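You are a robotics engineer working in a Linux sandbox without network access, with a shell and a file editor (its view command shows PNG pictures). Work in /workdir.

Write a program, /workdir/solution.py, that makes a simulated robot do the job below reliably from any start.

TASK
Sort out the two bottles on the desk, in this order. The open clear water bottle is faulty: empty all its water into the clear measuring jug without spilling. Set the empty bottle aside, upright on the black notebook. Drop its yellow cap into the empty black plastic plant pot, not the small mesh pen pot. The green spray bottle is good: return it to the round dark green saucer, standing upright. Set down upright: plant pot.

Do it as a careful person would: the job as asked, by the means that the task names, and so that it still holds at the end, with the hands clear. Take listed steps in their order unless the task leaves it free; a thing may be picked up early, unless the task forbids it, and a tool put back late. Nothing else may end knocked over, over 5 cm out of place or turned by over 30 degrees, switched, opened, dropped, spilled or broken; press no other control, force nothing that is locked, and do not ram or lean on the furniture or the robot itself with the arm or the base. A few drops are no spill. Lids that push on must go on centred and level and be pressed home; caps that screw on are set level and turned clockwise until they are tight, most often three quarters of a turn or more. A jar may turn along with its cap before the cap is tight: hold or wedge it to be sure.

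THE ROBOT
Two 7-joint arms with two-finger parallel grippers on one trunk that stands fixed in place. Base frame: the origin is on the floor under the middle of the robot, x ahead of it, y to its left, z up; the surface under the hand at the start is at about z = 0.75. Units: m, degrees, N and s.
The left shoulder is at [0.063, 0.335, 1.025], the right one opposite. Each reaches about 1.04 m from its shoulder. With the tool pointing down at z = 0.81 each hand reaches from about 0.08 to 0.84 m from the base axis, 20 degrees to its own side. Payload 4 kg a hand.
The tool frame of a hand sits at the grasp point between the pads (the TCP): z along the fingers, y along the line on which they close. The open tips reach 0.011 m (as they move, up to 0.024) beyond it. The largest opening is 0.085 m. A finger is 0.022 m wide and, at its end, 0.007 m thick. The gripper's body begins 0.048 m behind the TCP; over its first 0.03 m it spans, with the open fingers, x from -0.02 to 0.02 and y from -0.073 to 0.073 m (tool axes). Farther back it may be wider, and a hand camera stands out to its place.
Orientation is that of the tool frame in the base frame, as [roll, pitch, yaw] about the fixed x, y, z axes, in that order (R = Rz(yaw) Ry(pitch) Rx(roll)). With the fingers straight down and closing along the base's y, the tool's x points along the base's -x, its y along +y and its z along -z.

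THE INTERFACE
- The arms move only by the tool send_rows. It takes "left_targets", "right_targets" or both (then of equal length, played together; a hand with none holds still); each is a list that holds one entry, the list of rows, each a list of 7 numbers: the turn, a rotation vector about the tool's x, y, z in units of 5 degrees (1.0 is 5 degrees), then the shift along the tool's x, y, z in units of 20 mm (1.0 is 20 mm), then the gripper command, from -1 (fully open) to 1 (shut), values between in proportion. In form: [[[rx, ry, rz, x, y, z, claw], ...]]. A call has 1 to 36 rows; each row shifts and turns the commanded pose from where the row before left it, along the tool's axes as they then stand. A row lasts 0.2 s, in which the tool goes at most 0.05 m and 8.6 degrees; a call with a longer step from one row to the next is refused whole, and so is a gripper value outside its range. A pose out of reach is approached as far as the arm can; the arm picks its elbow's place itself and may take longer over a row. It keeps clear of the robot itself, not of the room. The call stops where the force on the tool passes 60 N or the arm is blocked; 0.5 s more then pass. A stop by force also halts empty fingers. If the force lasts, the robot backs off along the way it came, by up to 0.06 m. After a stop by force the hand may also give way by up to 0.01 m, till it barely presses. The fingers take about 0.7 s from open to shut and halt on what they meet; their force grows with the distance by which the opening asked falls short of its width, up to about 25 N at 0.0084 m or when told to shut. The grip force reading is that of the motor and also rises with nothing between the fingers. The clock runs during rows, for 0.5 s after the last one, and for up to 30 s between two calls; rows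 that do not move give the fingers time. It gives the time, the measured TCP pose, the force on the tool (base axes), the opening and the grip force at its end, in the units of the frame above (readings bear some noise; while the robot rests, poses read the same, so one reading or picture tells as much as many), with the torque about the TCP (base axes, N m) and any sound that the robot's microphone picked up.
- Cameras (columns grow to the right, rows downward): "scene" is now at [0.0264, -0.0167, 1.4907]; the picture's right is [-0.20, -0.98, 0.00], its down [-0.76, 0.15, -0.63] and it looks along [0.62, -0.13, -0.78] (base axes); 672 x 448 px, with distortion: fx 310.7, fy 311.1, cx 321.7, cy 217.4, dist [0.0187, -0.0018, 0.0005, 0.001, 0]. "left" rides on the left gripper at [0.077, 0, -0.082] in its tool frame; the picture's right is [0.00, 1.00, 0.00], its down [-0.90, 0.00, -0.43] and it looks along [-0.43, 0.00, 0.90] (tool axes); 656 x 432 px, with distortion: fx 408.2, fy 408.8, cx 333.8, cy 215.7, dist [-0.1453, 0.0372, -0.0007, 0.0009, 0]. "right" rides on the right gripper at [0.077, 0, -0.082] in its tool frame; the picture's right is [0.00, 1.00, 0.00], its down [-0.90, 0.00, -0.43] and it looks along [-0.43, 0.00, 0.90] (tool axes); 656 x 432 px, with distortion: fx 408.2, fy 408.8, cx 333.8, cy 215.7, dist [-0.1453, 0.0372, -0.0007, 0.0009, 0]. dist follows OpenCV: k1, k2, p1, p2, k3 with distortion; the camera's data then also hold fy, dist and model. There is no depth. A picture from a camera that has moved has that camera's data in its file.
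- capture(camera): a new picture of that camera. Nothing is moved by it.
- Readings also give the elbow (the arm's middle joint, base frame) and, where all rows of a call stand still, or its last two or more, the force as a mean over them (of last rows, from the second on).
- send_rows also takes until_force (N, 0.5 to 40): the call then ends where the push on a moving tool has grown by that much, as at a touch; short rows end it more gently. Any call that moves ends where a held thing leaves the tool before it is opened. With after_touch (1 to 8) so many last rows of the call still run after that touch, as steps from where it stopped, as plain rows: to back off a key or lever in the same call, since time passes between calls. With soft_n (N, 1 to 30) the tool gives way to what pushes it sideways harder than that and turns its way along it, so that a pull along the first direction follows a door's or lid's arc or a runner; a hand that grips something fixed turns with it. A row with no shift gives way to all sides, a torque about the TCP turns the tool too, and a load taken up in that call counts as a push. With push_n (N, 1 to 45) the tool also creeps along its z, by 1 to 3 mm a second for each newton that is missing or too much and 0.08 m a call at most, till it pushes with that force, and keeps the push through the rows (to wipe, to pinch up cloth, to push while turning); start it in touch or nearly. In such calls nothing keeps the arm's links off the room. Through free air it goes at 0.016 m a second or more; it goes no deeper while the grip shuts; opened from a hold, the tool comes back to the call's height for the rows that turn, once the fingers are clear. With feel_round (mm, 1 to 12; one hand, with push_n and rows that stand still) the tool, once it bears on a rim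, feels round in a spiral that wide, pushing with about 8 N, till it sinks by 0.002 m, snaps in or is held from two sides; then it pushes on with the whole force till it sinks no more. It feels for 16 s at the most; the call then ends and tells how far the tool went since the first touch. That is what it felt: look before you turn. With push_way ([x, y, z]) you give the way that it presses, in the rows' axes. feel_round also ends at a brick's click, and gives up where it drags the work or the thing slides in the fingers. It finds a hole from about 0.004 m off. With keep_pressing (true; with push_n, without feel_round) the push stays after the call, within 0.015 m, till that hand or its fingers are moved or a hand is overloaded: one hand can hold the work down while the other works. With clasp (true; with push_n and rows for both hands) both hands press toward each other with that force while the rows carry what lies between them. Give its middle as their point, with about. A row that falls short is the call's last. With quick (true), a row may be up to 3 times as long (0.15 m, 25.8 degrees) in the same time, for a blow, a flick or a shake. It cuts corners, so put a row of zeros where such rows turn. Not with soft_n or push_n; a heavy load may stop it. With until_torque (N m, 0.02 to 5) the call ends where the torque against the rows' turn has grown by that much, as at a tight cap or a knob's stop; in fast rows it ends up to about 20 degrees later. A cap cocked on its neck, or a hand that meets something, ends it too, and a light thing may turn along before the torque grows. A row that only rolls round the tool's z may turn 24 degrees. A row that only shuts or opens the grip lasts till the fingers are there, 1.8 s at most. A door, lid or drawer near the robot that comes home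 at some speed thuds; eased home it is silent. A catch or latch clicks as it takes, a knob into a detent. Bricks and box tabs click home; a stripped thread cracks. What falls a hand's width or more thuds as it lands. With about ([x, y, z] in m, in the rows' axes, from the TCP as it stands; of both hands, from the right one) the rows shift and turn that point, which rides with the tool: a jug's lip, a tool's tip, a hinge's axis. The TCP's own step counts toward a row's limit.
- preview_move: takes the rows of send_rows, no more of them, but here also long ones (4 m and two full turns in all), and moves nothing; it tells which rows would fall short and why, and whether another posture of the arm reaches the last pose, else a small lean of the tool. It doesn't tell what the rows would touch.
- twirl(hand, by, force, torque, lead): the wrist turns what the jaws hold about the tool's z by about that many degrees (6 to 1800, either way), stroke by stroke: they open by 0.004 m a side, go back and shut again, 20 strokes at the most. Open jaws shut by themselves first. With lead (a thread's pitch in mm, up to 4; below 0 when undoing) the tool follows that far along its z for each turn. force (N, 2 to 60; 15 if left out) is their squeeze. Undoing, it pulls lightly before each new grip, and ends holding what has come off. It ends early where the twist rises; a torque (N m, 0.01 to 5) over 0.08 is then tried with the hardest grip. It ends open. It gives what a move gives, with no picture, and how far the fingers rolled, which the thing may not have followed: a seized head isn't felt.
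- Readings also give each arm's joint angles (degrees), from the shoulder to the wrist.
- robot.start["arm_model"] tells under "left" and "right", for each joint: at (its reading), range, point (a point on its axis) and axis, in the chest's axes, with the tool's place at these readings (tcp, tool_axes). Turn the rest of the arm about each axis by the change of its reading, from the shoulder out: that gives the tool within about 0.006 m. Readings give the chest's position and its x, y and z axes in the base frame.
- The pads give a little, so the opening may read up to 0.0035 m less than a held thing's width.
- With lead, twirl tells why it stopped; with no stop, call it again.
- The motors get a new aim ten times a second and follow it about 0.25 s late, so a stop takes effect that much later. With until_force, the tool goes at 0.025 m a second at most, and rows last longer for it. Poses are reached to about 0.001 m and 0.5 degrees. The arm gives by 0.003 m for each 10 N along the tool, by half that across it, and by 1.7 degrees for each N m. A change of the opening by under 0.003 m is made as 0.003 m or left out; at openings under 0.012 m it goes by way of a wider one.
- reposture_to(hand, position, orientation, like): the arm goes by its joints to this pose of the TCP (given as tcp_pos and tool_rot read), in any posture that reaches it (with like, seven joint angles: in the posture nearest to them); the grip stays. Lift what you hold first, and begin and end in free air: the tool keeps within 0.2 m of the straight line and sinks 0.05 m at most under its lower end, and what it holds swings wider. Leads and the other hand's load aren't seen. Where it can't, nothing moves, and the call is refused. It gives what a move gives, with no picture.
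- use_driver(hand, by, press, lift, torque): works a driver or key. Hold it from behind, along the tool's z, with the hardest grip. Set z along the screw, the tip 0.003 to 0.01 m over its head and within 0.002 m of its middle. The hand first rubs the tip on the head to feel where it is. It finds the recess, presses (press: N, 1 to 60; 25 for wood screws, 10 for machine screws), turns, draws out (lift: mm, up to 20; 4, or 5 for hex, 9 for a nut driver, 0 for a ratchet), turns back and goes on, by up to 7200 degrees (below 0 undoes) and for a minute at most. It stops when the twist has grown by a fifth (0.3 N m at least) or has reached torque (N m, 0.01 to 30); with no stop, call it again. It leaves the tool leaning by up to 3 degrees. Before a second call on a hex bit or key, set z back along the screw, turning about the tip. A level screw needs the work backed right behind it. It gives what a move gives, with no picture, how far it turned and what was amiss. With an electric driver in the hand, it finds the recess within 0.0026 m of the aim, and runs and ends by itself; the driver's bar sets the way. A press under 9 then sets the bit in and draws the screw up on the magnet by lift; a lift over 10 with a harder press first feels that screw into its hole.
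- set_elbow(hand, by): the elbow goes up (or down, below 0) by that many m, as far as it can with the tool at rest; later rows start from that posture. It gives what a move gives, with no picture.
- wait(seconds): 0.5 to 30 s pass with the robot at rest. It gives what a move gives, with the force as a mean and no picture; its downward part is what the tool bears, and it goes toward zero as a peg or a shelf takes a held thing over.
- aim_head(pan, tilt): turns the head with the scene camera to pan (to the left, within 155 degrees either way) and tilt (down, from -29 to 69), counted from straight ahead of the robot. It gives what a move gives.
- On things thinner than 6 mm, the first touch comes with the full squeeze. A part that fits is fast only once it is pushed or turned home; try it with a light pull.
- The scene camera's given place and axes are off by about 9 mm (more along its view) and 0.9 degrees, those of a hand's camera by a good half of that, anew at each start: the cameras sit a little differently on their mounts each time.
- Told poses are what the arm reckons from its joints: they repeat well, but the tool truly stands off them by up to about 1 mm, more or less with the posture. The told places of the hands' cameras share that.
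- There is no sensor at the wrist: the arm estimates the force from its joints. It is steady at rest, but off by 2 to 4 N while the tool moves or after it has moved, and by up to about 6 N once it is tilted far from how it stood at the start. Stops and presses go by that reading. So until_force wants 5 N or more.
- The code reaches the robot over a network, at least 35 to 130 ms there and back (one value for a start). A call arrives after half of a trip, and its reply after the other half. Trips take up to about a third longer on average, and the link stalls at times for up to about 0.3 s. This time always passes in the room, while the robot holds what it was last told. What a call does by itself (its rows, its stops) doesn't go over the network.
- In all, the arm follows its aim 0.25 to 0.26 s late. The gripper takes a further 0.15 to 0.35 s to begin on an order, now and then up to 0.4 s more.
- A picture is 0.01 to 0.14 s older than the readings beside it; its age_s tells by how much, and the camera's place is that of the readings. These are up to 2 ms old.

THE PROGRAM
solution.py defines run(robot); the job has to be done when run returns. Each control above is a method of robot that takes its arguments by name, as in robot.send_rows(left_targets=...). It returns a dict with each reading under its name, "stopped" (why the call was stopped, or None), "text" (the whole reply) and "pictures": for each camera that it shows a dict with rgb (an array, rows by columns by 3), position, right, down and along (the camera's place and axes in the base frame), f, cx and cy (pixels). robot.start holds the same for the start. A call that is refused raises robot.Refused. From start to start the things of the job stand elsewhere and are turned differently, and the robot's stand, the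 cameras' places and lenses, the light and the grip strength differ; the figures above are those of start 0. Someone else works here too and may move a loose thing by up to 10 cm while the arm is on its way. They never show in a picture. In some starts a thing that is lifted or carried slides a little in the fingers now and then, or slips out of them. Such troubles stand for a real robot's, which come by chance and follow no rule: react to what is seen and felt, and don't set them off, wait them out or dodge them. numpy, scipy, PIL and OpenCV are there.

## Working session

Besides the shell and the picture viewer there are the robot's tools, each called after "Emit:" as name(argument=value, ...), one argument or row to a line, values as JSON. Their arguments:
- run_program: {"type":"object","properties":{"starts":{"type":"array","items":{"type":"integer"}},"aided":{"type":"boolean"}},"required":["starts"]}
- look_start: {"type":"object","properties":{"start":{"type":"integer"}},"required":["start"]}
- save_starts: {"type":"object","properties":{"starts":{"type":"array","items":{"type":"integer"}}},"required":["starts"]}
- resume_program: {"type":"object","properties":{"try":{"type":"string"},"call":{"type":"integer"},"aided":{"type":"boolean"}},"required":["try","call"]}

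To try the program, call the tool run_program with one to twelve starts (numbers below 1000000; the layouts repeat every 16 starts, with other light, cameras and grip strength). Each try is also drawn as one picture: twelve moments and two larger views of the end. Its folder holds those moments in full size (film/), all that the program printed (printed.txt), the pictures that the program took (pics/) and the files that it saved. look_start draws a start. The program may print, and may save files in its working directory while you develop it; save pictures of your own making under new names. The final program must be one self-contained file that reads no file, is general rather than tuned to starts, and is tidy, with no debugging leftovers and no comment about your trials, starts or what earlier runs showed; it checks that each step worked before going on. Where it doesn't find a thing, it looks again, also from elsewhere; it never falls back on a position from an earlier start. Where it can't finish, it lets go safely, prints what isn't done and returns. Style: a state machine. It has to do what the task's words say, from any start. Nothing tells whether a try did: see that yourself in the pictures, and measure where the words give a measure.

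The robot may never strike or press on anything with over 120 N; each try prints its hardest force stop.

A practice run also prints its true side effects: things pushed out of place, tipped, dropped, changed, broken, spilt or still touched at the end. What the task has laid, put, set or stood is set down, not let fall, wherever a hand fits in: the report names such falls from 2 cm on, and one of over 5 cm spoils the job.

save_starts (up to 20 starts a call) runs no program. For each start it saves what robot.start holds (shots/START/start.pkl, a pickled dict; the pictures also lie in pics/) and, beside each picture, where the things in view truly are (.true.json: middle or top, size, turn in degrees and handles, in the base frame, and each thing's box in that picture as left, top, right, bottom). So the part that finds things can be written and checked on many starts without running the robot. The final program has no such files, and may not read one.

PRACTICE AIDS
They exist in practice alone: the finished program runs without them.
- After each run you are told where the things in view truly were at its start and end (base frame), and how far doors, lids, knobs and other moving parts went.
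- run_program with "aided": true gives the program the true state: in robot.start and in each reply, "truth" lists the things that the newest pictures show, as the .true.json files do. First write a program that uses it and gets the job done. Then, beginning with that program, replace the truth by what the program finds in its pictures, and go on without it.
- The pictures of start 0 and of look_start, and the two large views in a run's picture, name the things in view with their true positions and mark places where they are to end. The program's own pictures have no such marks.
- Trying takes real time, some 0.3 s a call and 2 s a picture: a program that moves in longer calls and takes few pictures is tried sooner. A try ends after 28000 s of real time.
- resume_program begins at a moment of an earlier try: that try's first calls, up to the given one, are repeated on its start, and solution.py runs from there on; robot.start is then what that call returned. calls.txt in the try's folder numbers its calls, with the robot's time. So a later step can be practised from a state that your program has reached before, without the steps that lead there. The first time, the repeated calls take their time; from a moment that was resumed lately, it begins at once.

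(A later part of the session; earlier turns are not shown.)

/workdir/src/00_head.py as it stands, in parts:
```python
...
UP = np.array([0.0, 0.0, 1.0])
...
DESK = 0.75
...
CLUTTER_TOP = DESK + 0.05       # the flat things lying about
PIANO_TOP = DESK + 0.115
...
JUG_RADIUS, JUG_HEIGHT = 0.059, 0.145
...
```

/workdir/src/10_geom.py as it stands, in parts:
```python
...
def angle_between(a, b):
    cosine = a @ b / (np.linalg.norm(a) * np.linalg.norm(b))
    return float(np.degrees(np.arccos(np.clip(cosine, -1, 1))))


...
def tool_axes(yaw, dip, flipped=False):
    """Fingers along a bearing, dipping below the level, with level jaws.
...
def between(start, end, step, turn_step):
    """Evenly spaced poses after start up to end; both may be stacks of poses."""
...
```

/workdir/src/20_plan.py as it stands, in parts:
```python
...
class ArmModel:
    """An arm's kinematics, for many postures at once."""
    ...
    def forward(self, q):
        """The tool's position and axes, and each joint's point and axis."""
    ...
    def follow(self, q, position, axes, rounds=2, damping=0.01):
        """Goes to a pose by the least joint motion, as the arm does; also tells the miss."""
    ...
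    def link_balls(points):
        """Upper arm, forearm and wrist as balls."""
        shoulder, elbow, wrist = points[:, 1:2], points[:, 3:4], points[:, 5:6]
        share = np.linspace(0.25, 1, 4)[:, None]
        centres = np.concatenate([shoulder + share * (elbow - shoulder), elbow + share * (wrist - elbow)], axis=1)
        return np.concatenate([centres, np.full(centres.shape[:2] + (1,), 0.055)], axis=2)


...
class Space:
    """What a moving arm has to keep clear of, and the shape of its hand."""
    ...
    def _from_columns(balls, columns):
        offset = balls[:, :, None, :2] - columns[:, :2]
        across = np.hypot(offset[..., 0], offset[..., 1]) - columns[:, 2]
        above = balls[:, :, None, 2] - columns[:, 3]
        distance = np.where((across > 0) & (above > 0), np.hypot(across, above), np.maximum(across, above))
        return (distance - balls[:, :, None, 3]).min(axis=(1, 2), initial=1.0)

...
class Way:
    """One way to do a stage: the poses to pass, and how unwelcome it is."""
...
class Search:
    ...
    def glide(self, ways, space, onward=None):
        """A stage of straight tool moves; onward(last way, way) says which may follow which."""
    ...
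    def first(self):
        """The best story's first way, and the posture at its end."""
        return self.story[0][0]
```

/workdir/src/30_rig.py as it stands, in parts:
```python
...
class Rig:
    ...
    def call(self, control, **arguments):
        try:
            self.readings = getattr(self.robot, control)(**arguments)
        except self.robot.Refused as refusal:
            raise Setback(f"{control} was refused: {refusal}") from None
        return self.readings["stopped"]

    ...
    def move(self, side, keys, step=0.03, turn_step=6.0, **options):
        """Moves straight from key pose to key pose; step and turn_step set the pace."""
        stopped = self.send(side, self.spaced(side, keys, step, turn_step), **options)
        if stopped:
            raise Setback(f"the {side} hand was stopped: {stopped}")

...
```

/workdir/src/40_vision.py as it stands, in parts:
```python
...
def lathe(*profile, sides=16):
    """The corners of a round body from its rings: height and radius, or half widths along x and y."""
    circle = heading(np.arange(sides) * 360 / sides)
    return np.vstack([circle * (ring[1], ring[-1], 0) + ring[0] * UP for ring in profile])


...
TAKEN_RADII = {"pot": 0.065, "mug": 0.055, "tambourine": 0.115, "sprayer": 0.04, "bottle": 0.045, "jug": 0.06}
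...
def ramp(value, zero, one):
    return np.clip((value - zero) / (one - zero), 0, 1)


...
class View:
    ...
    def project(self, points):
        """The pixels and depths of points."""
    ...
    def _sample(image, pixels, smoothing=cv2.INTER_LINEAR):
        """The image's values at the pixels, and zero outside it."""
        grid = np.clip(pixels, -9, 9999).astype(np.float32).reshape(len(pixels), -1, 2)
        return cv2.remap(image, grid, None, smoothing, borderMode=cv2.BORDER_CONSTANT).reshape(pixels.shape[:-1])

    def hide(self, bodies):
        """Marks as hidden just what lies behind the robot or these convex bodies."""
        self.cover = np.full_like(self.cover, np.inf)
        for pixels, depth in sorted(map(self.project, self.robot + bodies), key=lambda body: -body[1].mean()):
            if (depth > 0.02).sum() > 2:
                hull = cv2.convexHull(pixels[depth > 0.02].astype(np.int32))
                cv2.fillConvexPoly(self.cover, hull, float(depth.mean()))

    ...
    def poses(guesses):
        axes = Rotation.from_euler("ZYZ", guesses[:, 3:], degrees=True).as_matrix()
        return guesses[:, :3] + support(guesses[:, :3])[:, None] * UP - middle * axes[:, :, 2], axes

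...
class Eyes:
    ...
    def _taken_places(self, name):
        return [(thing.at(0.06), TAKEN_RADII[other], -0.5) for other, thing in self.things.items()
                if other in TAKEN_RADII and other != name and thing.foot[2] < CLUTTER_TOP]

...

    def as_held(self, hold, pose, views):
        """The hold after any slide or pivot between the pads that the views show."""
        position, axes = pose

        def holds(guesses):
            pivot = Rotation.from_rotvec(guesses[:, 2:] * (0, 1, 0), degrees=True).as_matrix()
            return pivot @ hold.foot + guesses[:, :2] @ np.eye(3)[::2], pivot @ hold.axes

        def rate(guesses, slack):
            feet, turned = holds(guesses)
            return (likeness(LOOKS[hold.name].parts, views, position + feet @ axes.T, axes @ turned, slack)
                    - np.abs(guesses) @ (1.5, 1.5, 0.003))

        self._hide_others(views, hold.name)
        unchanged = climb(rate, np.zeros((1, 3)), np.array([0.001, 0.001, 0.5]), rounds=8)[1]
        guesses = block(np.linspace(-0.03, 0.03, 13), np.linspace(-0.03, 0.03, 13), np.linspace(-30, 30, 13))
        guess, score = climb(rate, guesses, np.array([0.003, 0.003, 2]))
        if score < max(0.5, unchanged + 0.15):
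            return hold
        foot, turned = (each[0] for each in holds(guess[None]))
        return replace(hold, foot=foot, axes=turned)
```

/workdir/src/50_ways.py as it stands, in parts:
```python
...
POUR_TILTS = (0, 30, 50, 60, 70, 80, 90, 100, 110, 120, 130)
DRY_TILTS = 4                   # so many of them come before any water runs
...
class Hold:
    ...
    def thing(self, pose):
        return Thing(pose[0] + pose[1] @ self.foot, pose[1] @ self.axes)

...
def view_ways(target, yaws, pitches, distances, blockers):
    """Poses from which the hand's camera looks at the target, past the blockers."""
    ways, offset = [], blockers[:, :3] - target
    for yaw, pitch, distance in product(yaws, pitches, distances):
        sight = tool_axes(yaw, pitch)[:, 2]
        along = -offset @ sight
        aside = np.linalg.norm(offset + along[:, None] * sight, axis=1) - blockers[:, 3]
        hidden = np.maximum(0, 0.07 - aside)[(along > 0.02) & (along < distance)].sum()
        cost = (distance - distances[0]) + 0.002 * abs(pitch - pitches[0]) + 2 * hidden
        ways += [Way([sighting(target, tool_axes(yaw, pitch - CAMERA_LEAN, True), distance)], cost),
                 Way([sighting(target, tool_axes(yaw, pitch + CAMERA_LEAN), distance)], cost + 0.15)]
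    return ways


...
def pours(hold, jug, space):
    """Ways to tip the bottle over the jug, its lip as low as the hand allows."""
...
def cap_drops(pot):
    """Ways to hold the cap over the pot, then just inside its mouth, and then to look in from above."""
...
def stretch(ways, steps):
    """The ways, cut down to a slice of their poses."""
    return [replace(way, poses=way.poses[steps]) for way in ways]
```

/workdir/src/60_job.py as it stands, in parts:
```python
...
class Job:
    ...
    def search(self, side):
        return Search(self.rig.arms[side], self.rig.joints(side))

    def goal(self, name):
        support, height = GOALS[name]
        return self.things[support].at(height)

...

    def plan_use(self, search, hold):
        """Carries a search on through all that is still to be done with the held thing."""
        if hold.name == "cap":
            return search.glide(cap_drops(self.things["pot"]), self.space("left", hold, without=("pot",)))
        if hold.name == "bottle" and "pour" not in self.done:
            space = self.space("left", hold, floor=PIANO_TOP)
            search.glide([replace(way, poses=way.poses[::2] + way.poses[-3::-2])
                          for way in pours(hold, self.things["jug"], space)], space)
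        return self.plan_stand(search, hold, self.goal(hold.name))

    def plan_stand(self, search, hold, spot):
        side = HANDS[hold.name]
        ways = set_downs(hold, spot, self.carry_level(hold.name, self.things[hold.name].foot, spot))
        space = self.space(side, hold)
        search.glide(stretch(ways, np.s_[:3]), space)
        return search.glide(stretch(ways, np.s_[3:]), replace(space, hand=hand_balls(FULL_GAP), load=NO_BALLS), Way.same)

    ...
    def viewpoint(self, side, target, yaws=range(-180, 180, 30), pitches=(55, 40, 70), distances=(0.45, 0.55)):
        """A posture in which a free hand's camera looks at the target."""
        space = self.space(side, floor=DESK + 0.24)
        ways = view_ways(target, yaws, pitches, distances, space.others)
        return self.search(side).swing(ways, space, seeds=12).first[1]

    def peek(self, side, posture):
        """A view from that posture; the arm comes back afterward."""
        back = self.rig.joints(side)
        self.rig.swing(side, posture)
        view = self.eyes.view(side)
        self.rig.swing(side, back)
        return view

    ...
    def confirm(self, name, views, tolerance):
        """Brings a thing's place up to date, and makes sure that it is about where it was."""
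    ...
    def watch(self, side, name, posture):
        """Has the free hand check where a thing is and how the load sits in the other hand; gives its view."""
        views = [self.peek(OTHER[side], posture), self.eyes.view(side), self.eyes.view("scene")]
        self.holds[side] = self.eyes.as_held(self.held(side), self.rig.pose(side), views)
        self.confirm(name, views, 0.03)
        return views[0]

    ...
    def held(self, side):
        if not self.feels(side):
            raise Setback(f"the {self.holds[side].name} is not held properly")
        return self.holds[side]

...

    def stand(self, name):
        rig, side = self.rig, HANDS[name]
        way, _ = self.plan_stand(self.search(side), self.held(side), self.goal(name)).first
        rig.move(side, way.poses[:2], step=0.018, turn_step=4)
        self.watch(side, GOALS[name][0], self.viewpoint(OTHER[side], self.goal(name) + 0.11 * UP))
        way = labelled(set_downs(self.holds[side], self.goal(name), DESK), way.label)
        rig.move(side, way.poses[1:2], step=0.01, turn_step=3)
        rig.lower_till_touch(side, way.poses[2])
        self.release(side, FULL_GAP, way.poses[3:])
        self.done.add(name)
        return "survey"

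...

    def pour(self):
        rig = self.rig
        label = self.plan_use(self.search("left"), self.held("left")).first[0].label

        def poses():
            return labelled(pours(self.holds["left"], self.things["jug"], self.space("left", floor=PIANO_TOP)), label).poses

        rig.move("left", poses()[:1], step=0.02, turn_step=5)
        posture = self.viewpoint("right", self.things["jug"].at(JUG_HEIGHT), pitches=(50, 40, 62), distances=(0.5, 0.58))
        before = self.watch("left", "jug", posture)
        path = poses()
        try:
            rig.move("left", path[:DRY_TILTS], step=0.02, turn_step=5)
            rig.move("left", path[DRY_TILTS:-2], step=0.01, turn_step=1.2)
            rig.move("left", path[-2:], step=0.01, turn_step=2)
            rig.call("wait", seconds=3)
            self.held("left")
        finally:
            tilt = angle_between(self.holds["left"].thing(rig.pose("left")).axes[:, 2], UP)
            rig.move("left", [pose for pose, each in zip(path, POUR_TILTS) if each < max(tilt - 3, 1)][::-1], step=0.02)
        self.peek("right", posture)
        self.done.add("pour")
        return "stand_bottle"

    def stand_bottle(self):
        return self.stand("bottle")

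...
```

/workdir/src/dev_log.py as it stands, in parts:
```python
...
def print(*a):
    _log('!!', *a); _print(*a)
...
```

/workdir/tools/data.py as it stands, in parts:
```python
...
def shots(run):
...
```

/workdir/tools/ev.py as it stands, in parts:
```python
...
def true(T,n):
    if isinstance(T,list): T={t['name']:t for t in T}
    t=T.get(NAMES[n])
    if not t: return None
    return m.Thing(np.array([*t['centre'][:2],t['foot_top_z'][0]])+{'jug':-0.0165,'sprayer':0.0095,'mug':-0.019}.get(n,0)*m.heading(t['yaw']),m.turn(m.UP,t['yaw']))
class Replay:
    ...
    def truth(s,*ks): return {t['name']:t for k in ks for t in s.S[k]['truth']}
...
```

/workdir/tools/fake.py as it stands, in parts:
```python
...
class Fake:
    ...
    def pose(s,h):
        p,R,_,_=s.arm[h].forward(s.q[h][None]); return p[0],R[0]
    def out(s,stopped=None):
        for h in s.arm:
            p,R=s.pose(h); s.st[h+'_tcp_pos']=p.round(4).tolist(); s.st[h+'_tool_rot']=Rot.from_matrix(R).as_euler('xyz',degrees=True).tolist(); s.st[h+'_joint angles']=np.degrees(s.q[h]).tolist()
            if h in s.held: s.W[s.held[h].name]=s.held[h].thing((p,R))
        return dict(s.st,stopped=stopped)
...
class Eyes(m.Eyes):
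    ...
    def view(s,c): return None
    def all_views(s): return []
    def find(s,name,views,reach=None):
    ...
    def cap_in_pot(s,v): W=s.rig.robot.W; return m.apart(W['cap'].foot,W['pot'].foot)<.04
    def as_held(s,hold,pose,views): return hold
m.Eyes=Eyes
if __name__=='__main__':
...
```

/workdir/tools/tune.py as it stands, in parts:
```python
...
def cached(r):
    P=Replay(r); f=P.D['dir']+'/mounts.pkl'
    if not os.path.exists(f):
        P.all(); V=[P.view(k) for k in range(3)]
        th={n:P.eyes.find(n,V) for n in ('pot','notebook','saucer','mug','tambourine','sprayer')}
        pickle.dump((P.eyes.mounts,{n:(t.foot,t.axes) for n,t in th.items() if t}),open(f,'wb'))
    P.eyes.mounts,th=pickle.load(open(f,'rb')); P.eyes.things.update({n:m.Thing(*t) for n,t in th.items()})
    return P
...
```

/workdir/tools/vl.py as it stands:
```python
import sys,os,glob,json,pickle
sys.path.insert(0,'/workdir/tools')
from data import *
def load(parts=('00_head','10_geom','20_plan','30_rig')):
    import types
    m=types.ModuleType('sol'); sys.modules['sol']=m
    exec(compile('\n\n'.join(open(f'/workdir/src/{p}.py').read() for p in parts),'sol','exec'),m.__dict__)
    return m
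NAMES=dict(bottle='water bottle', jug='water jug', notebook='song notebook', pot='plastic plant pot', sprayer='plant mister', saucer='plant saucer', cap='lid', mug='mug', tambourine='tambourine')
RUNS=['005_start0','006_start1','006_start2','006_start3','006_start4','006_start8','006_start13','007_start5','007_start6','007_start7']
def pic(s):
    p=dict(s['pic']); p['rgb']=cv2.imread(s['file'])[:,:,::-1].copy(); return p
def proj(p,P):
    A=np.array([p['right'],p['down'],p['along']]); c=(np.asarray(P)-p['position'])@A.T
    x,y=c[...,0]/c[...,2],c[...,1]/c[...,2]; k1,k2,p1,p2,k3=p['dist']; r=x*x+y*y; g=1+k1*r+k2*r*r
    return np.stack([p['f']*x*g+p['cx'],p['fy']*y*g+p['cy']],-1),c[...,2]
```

View /workdir/view/b.jpg

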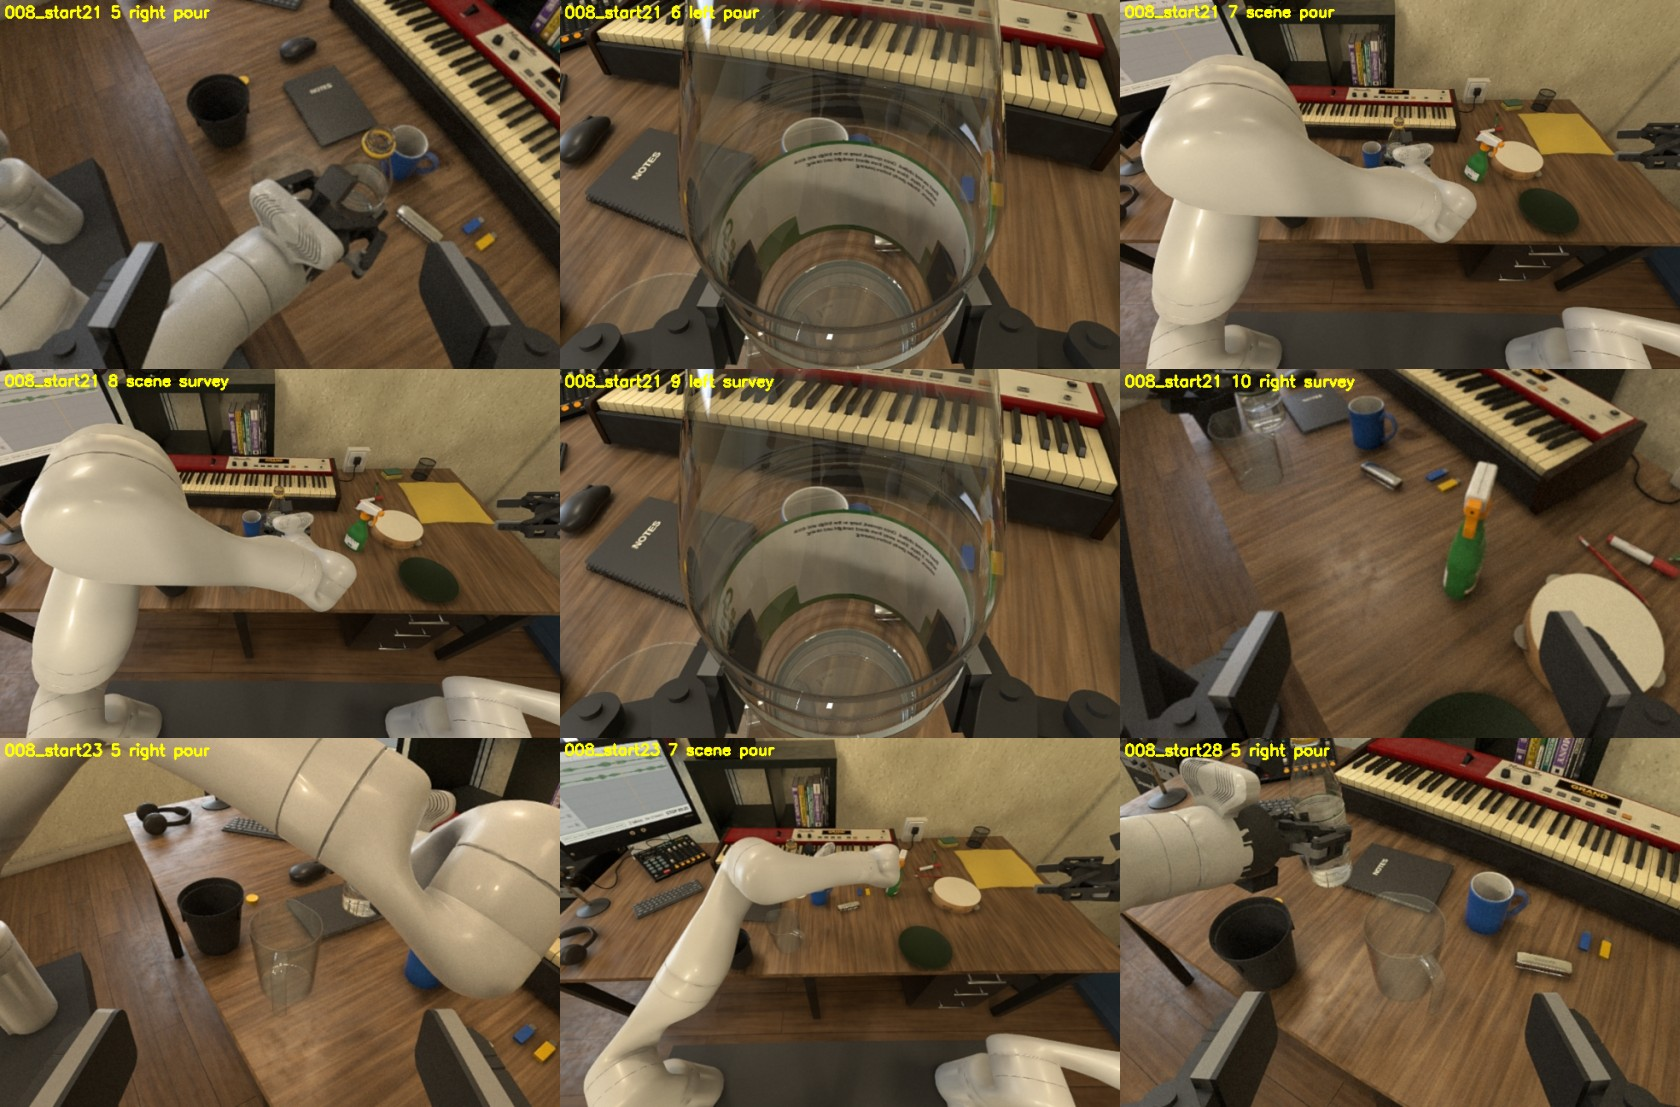

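```bash
cd /workdir && sed -n 30,175p runs/008_start21/log.txt | grep -v -E "find (saucer|mug|tamb|spray|cap|note)|reposture_to right" | cut -c1-230 | head -80
```

```text
# 15 send_rows left 25 t 48.6 [0.5687, -0.223, 0.8347] [ 28  61 -28 100  -5 -42  29] gap 0.0853 0.1 F [-0.1, -2.1, 2.2]  
# 16 send_rows left 1 t 50.5 [0.5685, -0.2228, 0.8356] [ 28  61 -28 100  -5 -43  29] gap 0.0595 24.4 F [-0.4, -1.7, 5.0]  
# 17 send_rows left 13 t 53.6 [0.5681, -0.2225, 1.0196] [ 29  38 -26  98 -17 -20  31] gap 0.0595 25.0 F [-1.0, -3.5, 2.9]  
== state pour 88
  plan_stand [(-75, 180), -15, -15] ease 0.66
# 18 send_rows left 14 t 57.6 [0.5113, -0.0134, 1.0203] [  64   34   -4  102 -101  -69   49] gap 0.0595 24.7 F [2.3, -0.3, -1.2]  
  CHANGE water bottle [0.569, -0.227, 0.856] -> [0.515, -0.013, 1.041] tilt 0 yaw -152.0 inhand [-2.  0. -2.] tilt 0
# 20 capture right shot 5
# 22 capture left shot 6
# 23 capture scene shot 7
  as_held bottle [(array([-0.001,  0.002,  1.154]), 0.36957425385027376), (array([-0.003, -0.   ,  0.446]), 0.49973561510121445)] 
  find jug 3 0.30 NONE
!! pour: the jug is no longer seen
== state recover 115
# 24 send_rows right 1 t 67.0 [0.4371, -0.5204, 1.1314] [ 76 -69  74  90  12  73  63] gap 0.0853 0.0 F [-1.4, 1.5, 1.2]  
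== state survey 120
# 25 aim_head right  t 68.1 [0.4371, -0.5204, 1.1314] [ 76 -69  74  90  12  73  63] gap 0.0853 0.1 F [-1.4, 1.6, 1.2]  
# 26 capture scene shot 8
  CHANGE water bottle [0.515, -0.013, 1.041] -> [0.515, -0.013, 1.041] tilt 1 yaw -152.0 inhand [-2.  0. -2.] tilt 0
# 27 capture left shot 9
  CHANGE water bottle [0.515, -0.013, 1.041] -> [0.515, -0.013, 1.041] tilt 0 yaw -152.0 inhand [-2.  0. -2.] tilt 0
# 28 capture right shot 10
  find pot 3 0.50 NONE
  find jug 3 0.48 NONE
  find pot 3 0.50 NONE
  CHANGE water bottle [0.515, -0.013, 1.041] -> [0.515, -0.013, 1.041] tilt 1 yaw -152.0 inhand [-2.  0. -2.] tilt 0
# 32 capture right shot 11
  find pot 4 1.01 [0.469 0.356 0.75 ] yaw 12 err [0. 0. 0.]
  find jug 3 0.48 NONE
# 38 capture right shot 12
  find jug 4 0.57 [0.485 0.104 0.75 ] yaw 149 err [-0. -0.  1.] dyaw -150
== state pour 218
  plan_stand [(-210, 0), -165, -165] ease 0.73
# 41 send_rows left 28 t 114.4 [0.5913, 0.0494, 1.0194] [ -14   85 -104   43   31   96   78] gap 0.0595 24.9 F [2.1, -3.9, 3.7]  
  CHANGE water bottle [0.515, -0.013, 1.041] -> [0.589, 0.045, 1.041] tilt 0 yaw 73.0 inhand [-1. -0. -1.] tilt 0
# 43 capture right shot 13
# 45 capture left shot 14
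# 46 capture scene shot 15
  as_held bottle [(array([-0.001, -0.002,  1.807]), 0.5031884797229574), (array([-0.002, -0.004, -1.925]), 0.5677530399373266)] 
  find jug 3 0.77 [0.488 0.105 0.75 ] yaw -61 err [4. 1. 1.] dyaw -1
# 47 send_rows left 14 t 126.6 [0.6053, 0.0447, 0.9426] [ -27  107 -116   73   48   67  126] gap 0.0595 24.9 F [-0.5, -4.3, 3.1]  
# 48 send_rows left 36 t 134.3 [0.617, 0.0375, 0.9604] [ -23  120 -129   73   49   65  168] gap 0.0595 24.1 F [-0.8, -3.6, 3.1]  {'the left forearm leant on something, up to 6 N': ''}
# 49 send_rows left 9 t 136.9 [0.6159, 0.0448, 0.9848] [ -21  121 -134   72   50   68  175] gap 0.0595 24.1 F [-0.3, -2.8, 3.3] stopped in row 9 (left hand): the arm was blocked (upper arm on something outside); the commanded pose
# 50 send_rows left 21 t 141.7 [0.5956, 0.0514, 1.0198] [ -12   85 -105   40   31   98   79] gap 0.0595 23.8 F [1.0, -4.0, 2.3]  {'the left upper arm leant on something, up to 14 N': '', 'hardest press of base, trunk or arm so far
!! pour: the left hand was stopped: stopped in row 9 (left hand): the arm was blocked (upper arm on something outside); the commanded pose is now the measured one
== state recover 335
  plan_stand [-135, -135] ease 1.00
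# 51 send_rows left 28 t 148.1 [0.5667, -0.2223, 0.8696] [ 46  52  -4 102  -7 -39   7] gap 0.0595 23.9 F [0.2, -1.5, 0.2]  {'hardest press of base, trunk or arm so far': '48 N', 'stops so far': 1}
# 52 send_rows left 34 t 153.8 [0.5668, -0.2221, 0.8363] [ 46  57  -4 101  -7 -43   7] gap 0.0595 23.8 F [-0.3, -1.0, 5.0] stopped in row 26 (left hand): the force on the tool changed by as much as was asked; the commanded pose no
# 53 send_rows left 1 t 155.2 [0.5668, -0.2221, 0.8362] [ 46  57  -4 101  -7 -43   7] gap 0.0853 0.0 F [-0.4, -0.7, 4.6]  {'hardest press of base, trunk or arm so far': '48 N', 'stops so far': 1}
# 54 send_rows left 18 t 159.4 [0.5213, -0.1783, 1.0507] [ 48  26  -2 109 -14 -20  12] gap 0.0853 0.1 F [1.6, -1.3, 2.3]  {'hardest press of base, trunk or arm so far': '48 N', 'stops so far': 1}
# 55 send_rows left 1 t 160.2 [0.5213, -0.1783, 1.0504] [ 48  26  -2 109 -14 -21  12] gap 0.0853 0.0 F [1.7, -1.2, 2.2]  {'hardest press of base, trunk or arm so far': '48 N', 'stops so far': 1}
# 56 send_rows right 1 t 161.0 [0.4364, -0.5206, 1.13] [ 77 -71  72  90  14  73  62] gap 0.0853 0.0 F [-1.1, -0.7, 2.4]  {'hardest press of base, trunk or arm so far': '48 N', 'stops so far': 1}
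== state survey 382
# 57 reposture_to left  t 163.4 [0.4963, -0.014, 1.3268] [ 59  -8  20 103  -4  12  28] gap 0.0853 0.0 F [-1.1, -1.1, 2.4]  {'hardest press of base, trunk or arm so far': '48 N', 'stops so far': 1}
# 58 reposture_to left  t 166.0 [0.4636, 0.305, 1.3812] [ 56 -35  44  96 -14  45  60] gap 0.0853 0.0 F [0.2, 1.2, 2.8]  {'hardest press of base, trunk or arm so far': '48 N', 'stops so far': 1}
# 59 reposture_to left  t 168.6 [0.4378, 0.5203, 1.131] [ 80 -75  66  90  21  76  54] gap 0.0853 0.1 F [0.6, -2.0, 1.8]  {'hardest press of base, trunk or arm so far': '48 N', 'stops so far': 1}
# 60 aim_head right  t 169.7 [0.4366, -0.5207, 1.1299] [ 77 -71  72  90  14  73  62] gap 0.0853 0.0 F [-1.5, 0.1, 0.3]  {'hardest press of base, trunk or arm so far': '48 N', 'stops so far': 1}
  CHANGE water bottle [0.589, 0.045, 1.041] -> [0.569, -0.225, 0.856] tilt 0 yaw 148.0 
  CHANGE plastic plant pot [0.469, 0.356, 0.81] -> [0.462, 0.346, 0.81] tilt 0 yaw 108.0 
# 61 capture scene shot 16
# 62 capture left shot 17
# 63 capture right shot 18
  find pot 3 0.97 [0.462 0.346 0.75 ] yaw -9 err [0. 0. 0.]
  find bottle 3 0.78 [ 0.571 -0.224  0.75 ] yaw -7 err [2. 1. 1.]
  find jug 3 0.81 [0.487 0.106 0.75 ] yaw -59 err [2. 2. 1.] dyaw 0
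== state take_bottle 411
  plan_stand [(-50, 25), (-50, 25), (-50, 25), (-60, 0), -75, -75] ease 0.81
  plan [(-50, 25), (-50, 25), (-50, 25), (-60, 0), -75, -75] ease 0.81
# 64 reposture_to left  t 188.3 [0.4462, 0.1784, 1.3675] [ 57 -29  27  99   3  39  37] gap 0.0853 0.1 F [0.7, 0.9, 2.8]  {'hardest press of base, trunk or arm so far': '48 N', 'stops so far': 1}
# 65 reposture_to left  t 191.1 [0.4842, -0.1214, 1.0528] [ 35  17 -12 109 -14   2  19] gap 0.0853 0.1 F [1.2, -1.2, 2.5]  {'hardest press of base, trunk or arm so far': '48 N', 'stops so far': 1}
# 66 capture left shot 19
  find bottle 1 0.80 [ 0.571 -0.224  0.75 ] yaw 5 err [2. 1. 1.]
# 67 send_rows left 7 t 193.5 [0.5379, -0.1845, 0.9419] [ 31  42 -21 110  -5 -36  18] gap 0.0853 0.1 F [0.8, -2.4, 2.2]  {'hardest press of base, trunk or arm so far': '48 N', 'stops so far': 1}
# 68 capture left shot 20
  find bottle 1 0.83 [ 0.572 -0.225  0.75 ] yaw -25 err [ 3. -0.  1.]
# 69 send_rows left 25 t 199.5 [0.5685, -0.2219, 0.8346] [ 33  59 -19 101  -2 -42  19] gap 0.0853 0.0 F [0.4, -2.1, 2.4]  {'hardest press of base, trunk or arm so far': '48 N', 'stops so far': 1}
# 70 send_rows left 1 t 201.3 [0.5682, -0.2219, 0.8342] [ 33  59 -19 101  -2 -42  19] gap 0.0595 25.1 F [0.3, -2.4, 2.6]  {'hardest press of base, trunk or arm so far': '48 N', 'stops so far': 1}
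# 71 send_rows left 13 t 204.7 [0.5679, -0.2193, 1.0208] [ 34  37 -18  99  -9 -20  19] gap 0.0595 24.1 F [-0.5, -2.0, 1.2]  {'hardest press of base, trunk or arm so far': '48 N', 'stops so far': 1}
== state pour 476
```

```bash
cd /workdir && cat > /tmp/t1.py <<'EOF'
import sys; sys.path.insert(0,'tools')
import vl,pickle,numpy as np,glob,os
m=vl.load([os.path.basename(f)[:-3] for f in sorted(glob.glob('/workdir/src/[0-9]*.py'))])
np.set_printoptions(precision=3,suppress=True,linewidth=200)
D=pickle.load(open('runs/008_start21/shots.pkl','rb'))
A=m.ArmModel(D['start']['arm_model']['left'],np.array(D['start']['chest position']))
Q=np.radians([[64,34,-4,102,-101,-69,49],[-14,85,-104,43,31,96,78],[-27,107,-116,73,48,67,126],[-23,120,-129,73,49,65,168],[-21,121,-134,72,50,68,175]])
p,R,pts,_=A.forward(Q)
print(pts[:,3],pts[:,5])
print(m.Space._from_columns(A.link_balls(pts),np.array([[.469,.356,.067,.87]])))
for i in range(4):
    q=Q[i:i+1]
    for pos,ax in m.between((p[i],R[i]),(p[i+1],R[i+1]),.01,3):
        q,_=A.follow(q,pos,ax)
    print(np.degrees(q).round(),np.degrees(Q[i+1]).round())
q=Q[:1]
for i in range(4):
    for pos,ax in m.between((p[i],R[i]),(p[i+1],R[i+1]),.04,10):
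        q,_=A.follow(q,pos,ax)
    print(np.degrees(q).round(),A.forward(q)[2][0,3])
EOF
python3 /tmp/t1.py
```

```text
[[0.168 0.121 1.374]
 [0.463 0.444 1.068]
 [0.413 0.526 0.907]
 [0.391 0.488 0.819]
 [0.393 0.475 0.812]] [[ 0.238 -0.086  1.148]
 [ 0.73   0.298  1.146]
 [ 0.649  0.346  1.012]
 [ 0.644  0.345  0.941]
 [ 0.648  0.347  0.944]]
[ 0.346  0.14   0.031 -0.041 -0.043]
[[ -6.  64. -28.  44. 144. -98. -72.]] [ -14.   85. -104.   43.   31.   96.   78.]
[[ -27.  107. -115.   73.   47.   67.  126.]] [ -27.  107. -116.   73.   48.   67.  126.]
[[ -23.  120. -130.   73.   50.   65.  168.]] [ -23.  120. -129.   73.   49.   65.  168.]
[[ -22.  120. -132.   72.   48.   67.  175.]] [ -21.  121. -134.   72.   50.   68.  175.]
[[ -7.  64. -31.  44. 146. -98. -73.]] [0.434 0.381 1.211]
[[-24.  71. -48.  73. 144. -63.   1.]] [0.42  0.495 1.168]
[[-28.  86. -63.  73. 146. -60.  41.]] [0.425 0.536 1.063]
[[-29.  87. -66.  72. 148. -62.  47.]] [0.424 0.538 1.055]
```

```bash
cd /workdir && cat >> /tmp/t1.py <<'EOF'
print(np.degrees(A.low),np.degrees(A.high))
q=Q[:1]
for pos,ax in m.between((p[0],R[0]),(p[1],R[1]),.04,10):
    q,miss=A.follow(q,pos,ax)
    at,fr,P,ja=A.forward(q); J=np.concatenate([np.cross(ja,at[:,None]-P)/0.3,ja],axis=2)[0]
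    print(np.degrees(q).round(),miss.round(4),np.linalg.svd(J)[1][-1].round(3))
EOF
python3 /tmp/t1.py | tail -20; grep -n "^41\b\|^ *41 " runs/008_start21/calls.txt | cut -c1-300
```

```text
[[ -22.  120. -132.   72.   48.   67.  175.]] [ -21.  121. -134.   72.   50.   68.  175.]
[[ -7.  64. -31.  44. 146. -98. -73.]] [0.434 0.381 1.211]
[[-24.  71. -48.  73. 144. -63.   1.]] [0.42  0.495 1.168]
[[-28.  86. -63.  73. 146. -60.  41.]] [0.425 0.536 1.063]
[[-29.  87. -66.  72. 148. -62.  47.]] [0.424 0.538 1.055]
[-175. -126. -175.    8. -175. -117. -175.] [175. 126. 175. 145. 175. 117. 175.]
[[ 61.  29.  -4. 111. -91. -60.  45.]] [0.023] 0.323
[[ 58.  25.  -3. 119. -77. -52.  40.]] [0.029] 0.268
[[ 51.  22.  -3. 125. -58. -44.  32.]] [0.035] 0.229
[[ 41.  20.  -4. 129. -34. -38.  20.]] [0.038] 0.218
[[ 27.  20.  -9. 131.  -6. -35.   8.]] [0.033] 0.224
[[ 10.  21. -17. 129.  22. -34.  -5.]] [0.025] 0.21
[[ -5.  25. -26. 124.  48. -33. -17.]] [0.024] 0.188
[[-16.  31. -35. 117.  76. -32. -32.]] [0.034] 0.172
[[-21.  36. -38. 109. 101. -36. -48.]] [0.051] 0.211
[[-20.  41. -36.  99. 118. -46. -58.]] [0.071] 0.29
[[-18.  45. -33.  88. 128. -58. -64.]] [0.046] 0.34
[[-15.  51. -32.  75. 136. -70. -67.]] [0.034] 0.347
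[[-11.  57. -31.  61. 142. -83. -70.]] [0.027] 0.317
[[ -7.  64. -31.  44. 146. -98. -73.]] [0.025] 0.252
41:41 114.4 s send_rows
```

```bash
cd /workdir && cat > /tmp/t2.py <<'EOF'
import sys; sys.path.insert(0,'tools')
from tune import *
ims=[]
for r,k0,k1 in (('008_start23',5,8),('008_start25',5,8),('008_start27',5,8),('008_start28',5,8),('008_start30',6,9)):
    P=cached(r); J=true(P.truth(*range(k1+1)),'jug'); row=[]
    for k in (k0,k1):
        p=pic(P.S[k]); c,d=proj(p,J.at(.07)); s=p['f']*0.11/d
        M=np.array([[130/s,0,130-c[0]*130/s],[0,130/s,130-c[1]*130/s]])
        row.append(cv2.warpAffine(p['rgb'][:,:,::-1].copy(),M,(260,260),flags=cv2.INTER_CUBIC))
    row.append(np.clip(128+4*(row[1].astype(int)-row[0]),0,255).astype(np.uint8))
    for k in (k0+1,k1+2):
        row.append(cv2.resize(pic(P.S[k])['rgb'][:,:,::-1],(395,260),interpolation=cv2.INTER_AREA))
    ims.append(np.hstack(row))
cv2.imwrite('view/b.jpg',np.vstack(ims),[1,92])
EOF
python3 /tmp/t2.py
```

```text
(no output)
```

View /workdir/view/b.jpg

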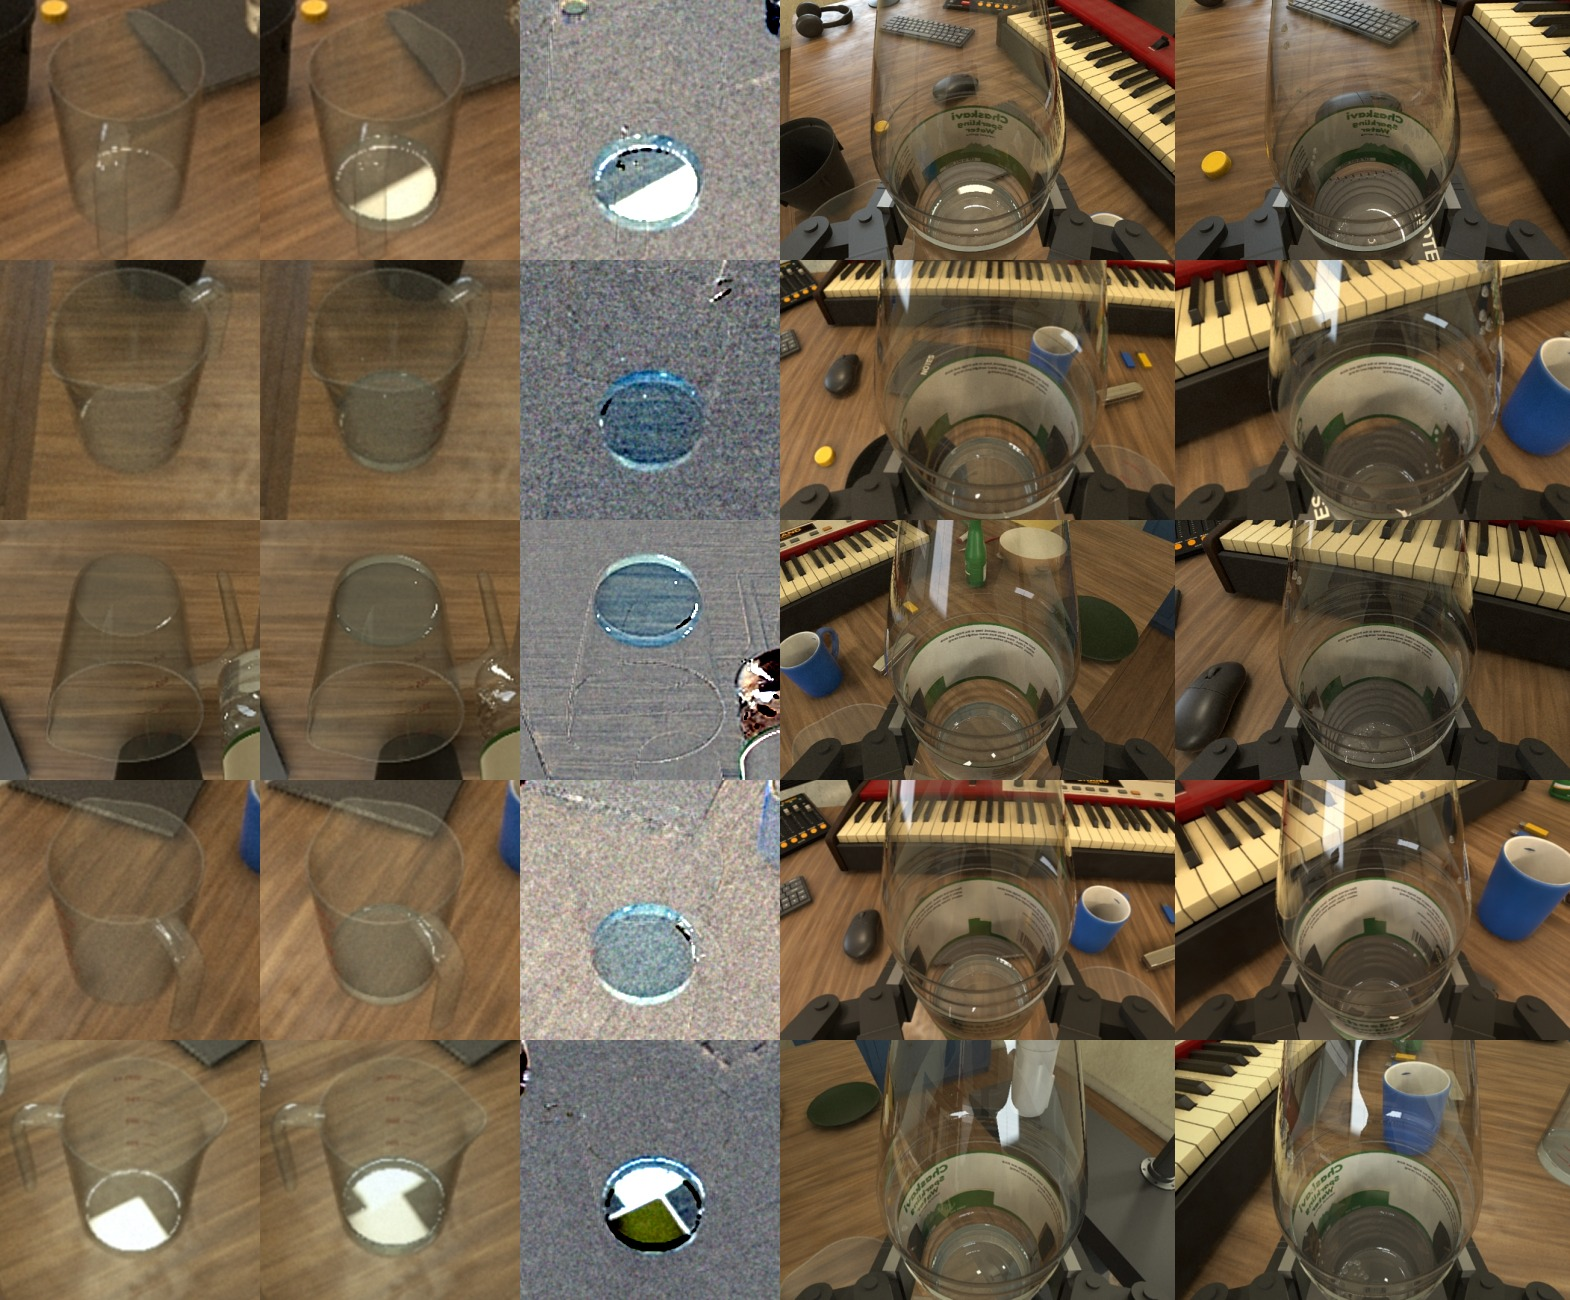

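```bash
cd /workdir && python3 - <<'EOF'
import re
def sub(f,a,b):
    s=open(f).read(); assert s.count(a)==1,(f,a,s.count(a)); open(f,'w').write(s.replace(a,b))
V,W,J='src/40_vision.py','src/50_ways.py','src/60_job.py'
sub(V,'''        return [(thing.at(0.06), TAKEN_RADII[other], -0.5) for other, thing in self.things.items()
                if other in TAKEN_RADII and other != name and thing.foot[2] < CLUTTER_TOP]''',
'''        guests = ("bottle", "sprayer") if name in ("notebook", "saucer") else ()
        return [(thing.at(0.06), TAKEN_RADII[other], -0.5) for other, thing in self.things.items()
                if other in TAKEN_RADII and other not in (name, *guests) and thing.foot[2] < CLUTTER_TOP]''')
sub(V,'''    def as_held(self, hold, pose, views):''','''    def water_came(self, before, after):
        """Whether the jug's floor, unlike the desk round it, has changed between two like views."""
        foot = self.things["jug"].at(0.01)
        floor, desk = (foot + lathe(*((0, radius) for radius in radii), sides=36)
                       for radii in ((0.015, 0.025, 0.035, 0.045), (0.08, 0.09, 0.1)))
        floor, desk = (after.tone_at("glass", points) - before.tone_at("glass", points) for points in (floor, desk))
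        return np.abs(floor - np.median(desk)).mean() > 0.1

    def as_held(self, hold, pose, views):''')
sub(V,'''    def hide(self, bodies):''','''    def tone_at(self, tone, points):
        return self._sample(self.tones[tone], self.project(points)[0][:, None])[:, 0]

    def hide(self, bodies):''')
sub(W,'''    """Poses from which the hand's camera looks at the target, past the blockers."""
    ways, offset = [], blockers[:, :3] - target
    for yaw, pitch, distance in product(yaws, pitches, distances):
        sight = tool_axes(yaw, pitch)[:, 2]
        along = -offset @ sight
        aside = np.linalg.norm(offset + along[:, None] * sight, axis=1) - blockers[:, 3]
        hidden = np.maximum(0, 0.07 - aside)[(along > 0.02) & (along < distance)].sum()
        cost = (distance - distances[0]) + 0.002 * abs(pitch - pitches[0]) + 2 * hidden
''','''    """Poses from which the hand's camera looks at the target and the desk round it, past the blockers."""
    ways, spots = [], np.array([*target[:2], DESK]) + lathe((0, 0.07), (target[2] - DESK, 0.06), sides=8)
    for yaw, pitch, distance in product(yaws, pitches, distances):
        eye = target - distance * tool_axes(yaw, pitch)[:, 2]
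        rays, offsets = spots - eye, blockers[:, None, :3] - eye
        shares = np.clip((offsets * rays).sum(axis=2) / (rays ** 2).sum(axis=1), 0, 1)
        aside = np.linalg.norm(offsets - shares[..., None] * rays, axis=2) - blockers[:, 3:]
        hidden = ramp(aside.min(axis=0), 0.03, 0).mean()
        cost = (distance - distances[0]) + 0.002 * abs(pitch - pitches[0]) + 2 * hidden
''')
sub(J,'''        self.confirm(name, views, 0.03)
        return views[0]''','''        self.confirm(name, views[::2], 0.03)
        return views[0]''')
sub(J,'''    def plan_use(self, search, hold):
        """Carries a search on through all that is still to be done with the held thing."""
        if hold.name == "cap":
            return search.glide(cap_drops(self.things["pot"]), self.space("left", hold, without=("pot",)))
        if hold.name == "bottle" and "pour" not in self.done:
            space = self.space("left", hold, floor=PIANO_TOP)
            search.glide([replace(way, poses=way.poses[::2] + way.poses[-3::-2])
                          for way in pours(hold, self.things["jug"], space)], space)
        return self.plan_stand(search, hold, self.goal(hold.name))
''','''    def plan_use(self, search, hold):
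        """Carries a search on through all that is still to be done with the held thing."""
        if hold.name == "cap":
            return search.glide(cap_drops(self.things["pot"]), self.space("left", hold, without=("pot",)))
        if hold.name == "bottle" and "pour" not in self.done:
            self.plan_pour(search, hold)
        return self.plan_stand(search, hold, self.goal(hold.name))

    def plan_pour(self, search, hold, label=None):
        space = self.space("left", hold, floor=PIANO_TOP)
        ways = [way for way in pours(hold, self.things["jug"], space) if label in (None, way.label)]
        return search.glide(ways, space).glide(stretch(ways, np.s_[-3::-2]), space, Way.same)
''')
s=open(J).read()
a=s.index('    def pour(self):'); b=s.index('    def stand_bottle(self):')
s=s[:a]+'''    def pour(self):
        """A bottle that gives no water when tipped out a second time is empty."""
        way, _ = self.plan_use(self.search("left"), self.held("left")).first
        self.rig.move("left", way.poses[:1], step=0.02, turn_step=5)
        posture = self.viewpoint("right", self.things["jug"].at(JUG_HEIGHT), pitches=(50, 40, 62), distances=(0.5, 0.58))
        for _ in range(2):
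            before = self.watch("left", "jug", posture)
            self.tip_out(self.plan_pour(self.search("left"), self.holds["left"], way.label).first[0].poses)
            if self.eyes.water_came(before, self.peek("right", posture)):
                break
            print("pour: no water is seen to have come into the jug")
        self.done.add("pour")
        return "stand_bottle"

'''+s[b:]
s=s.replace('''    def stand(self, name):''','''    def tip_out(self, poses):
        """Tips the bottle along the poses, lets it drain, and rights it again whatever happens."""
        rig = self.rig
        try:
            rig.move("left", poses[:DRY_TILTS], step=0.02, turn_step=5)
            rig.move("left", poses[DRY_TILTS:-2], step=0.01, turn_step=1.2)
            rig.move("left", poses[-2:], step=0.01, turn_step=2)
            rig.call("wait", seconds=3)
            self.held("left")
        finally:
            tilt = angle_between(self.holds["left"].thing(rig.pose("left")).axes[:, 2], UP)
            rig.move("left", [pose for pose, each in zip(poses, POUR_TILTS) if each < max(tilt - 3, 1)][::-1], step=0.02)

    def stand(self, name):''')
open(J,'w').write(s)
sub('tools/fake.py','''    def as_held(s,hold,pose,views): return hold''','''    def as_held(s,hold,pose,views): return hold
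    def water_came(s,a,b): return True''')
sub('tools/fake.py',"def all_views(s): return []","def all_views(s): return [None]*3")
EOF
cat > /tmp/t3.py <<'EOF'
import sys; sys.path.insert(0,'tools')
from tune import *
for r,k0,k1 in (('008_start23',5,8),('008_start25',5,8),('008_start27',5,8),('008_start28',5,8),('008_start30',6,9)):
    P=cached(r); J=true(P.truth(*range(k1+1)),'jug'); b,a=P.view(k0),P.view(k1); out=[]
    for sh in ((0,0,0),(.12,0,0),(-.12,0,0),(0,.12,0),(0,-.12,0)):
        foot=J.at(.01)+sh
        floor, desk = (foot + m.lathe(*((0, radius) for radius in radii), sides=36) for radii in ((0.015, 0.025, 0.035, 0.045), (0.08, 0.09, 0.1)))
        floor, desk = (a.tone_at("glass", points) - b.tone_at("glass", points) for points in (floor, desk))
        out.append('%.3f/%.3f'%(np.abs(floor-np.median(desk)).mean(),np.median(floor-np.median(desk))))
    print(r,*out)
EOF
python3 /tmp/t3.py
```

```text
008_start23 0.405/0.305 0.035/-0.022 0.030/-0.008 0.034/-0.010 0.024/-0.008
008_start25 0.184/0.171 0.028/-0.012 0.051/-0.014 0.046/0.018 0.047/-0.027
008_start27 0.203/0.180 0.013/-0.005 0.022/-0.000 0.021/-0.003 0.015/-0.006
008_start28 0.164/0.155 0.032/-0.005 0.033/-0.008 0.029/0.005 0.040/-0.005
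008_start30 0.401/0.119 0.019/-0.003 0.022/0.005 0.021/-0.004 0.018/-0.004
```

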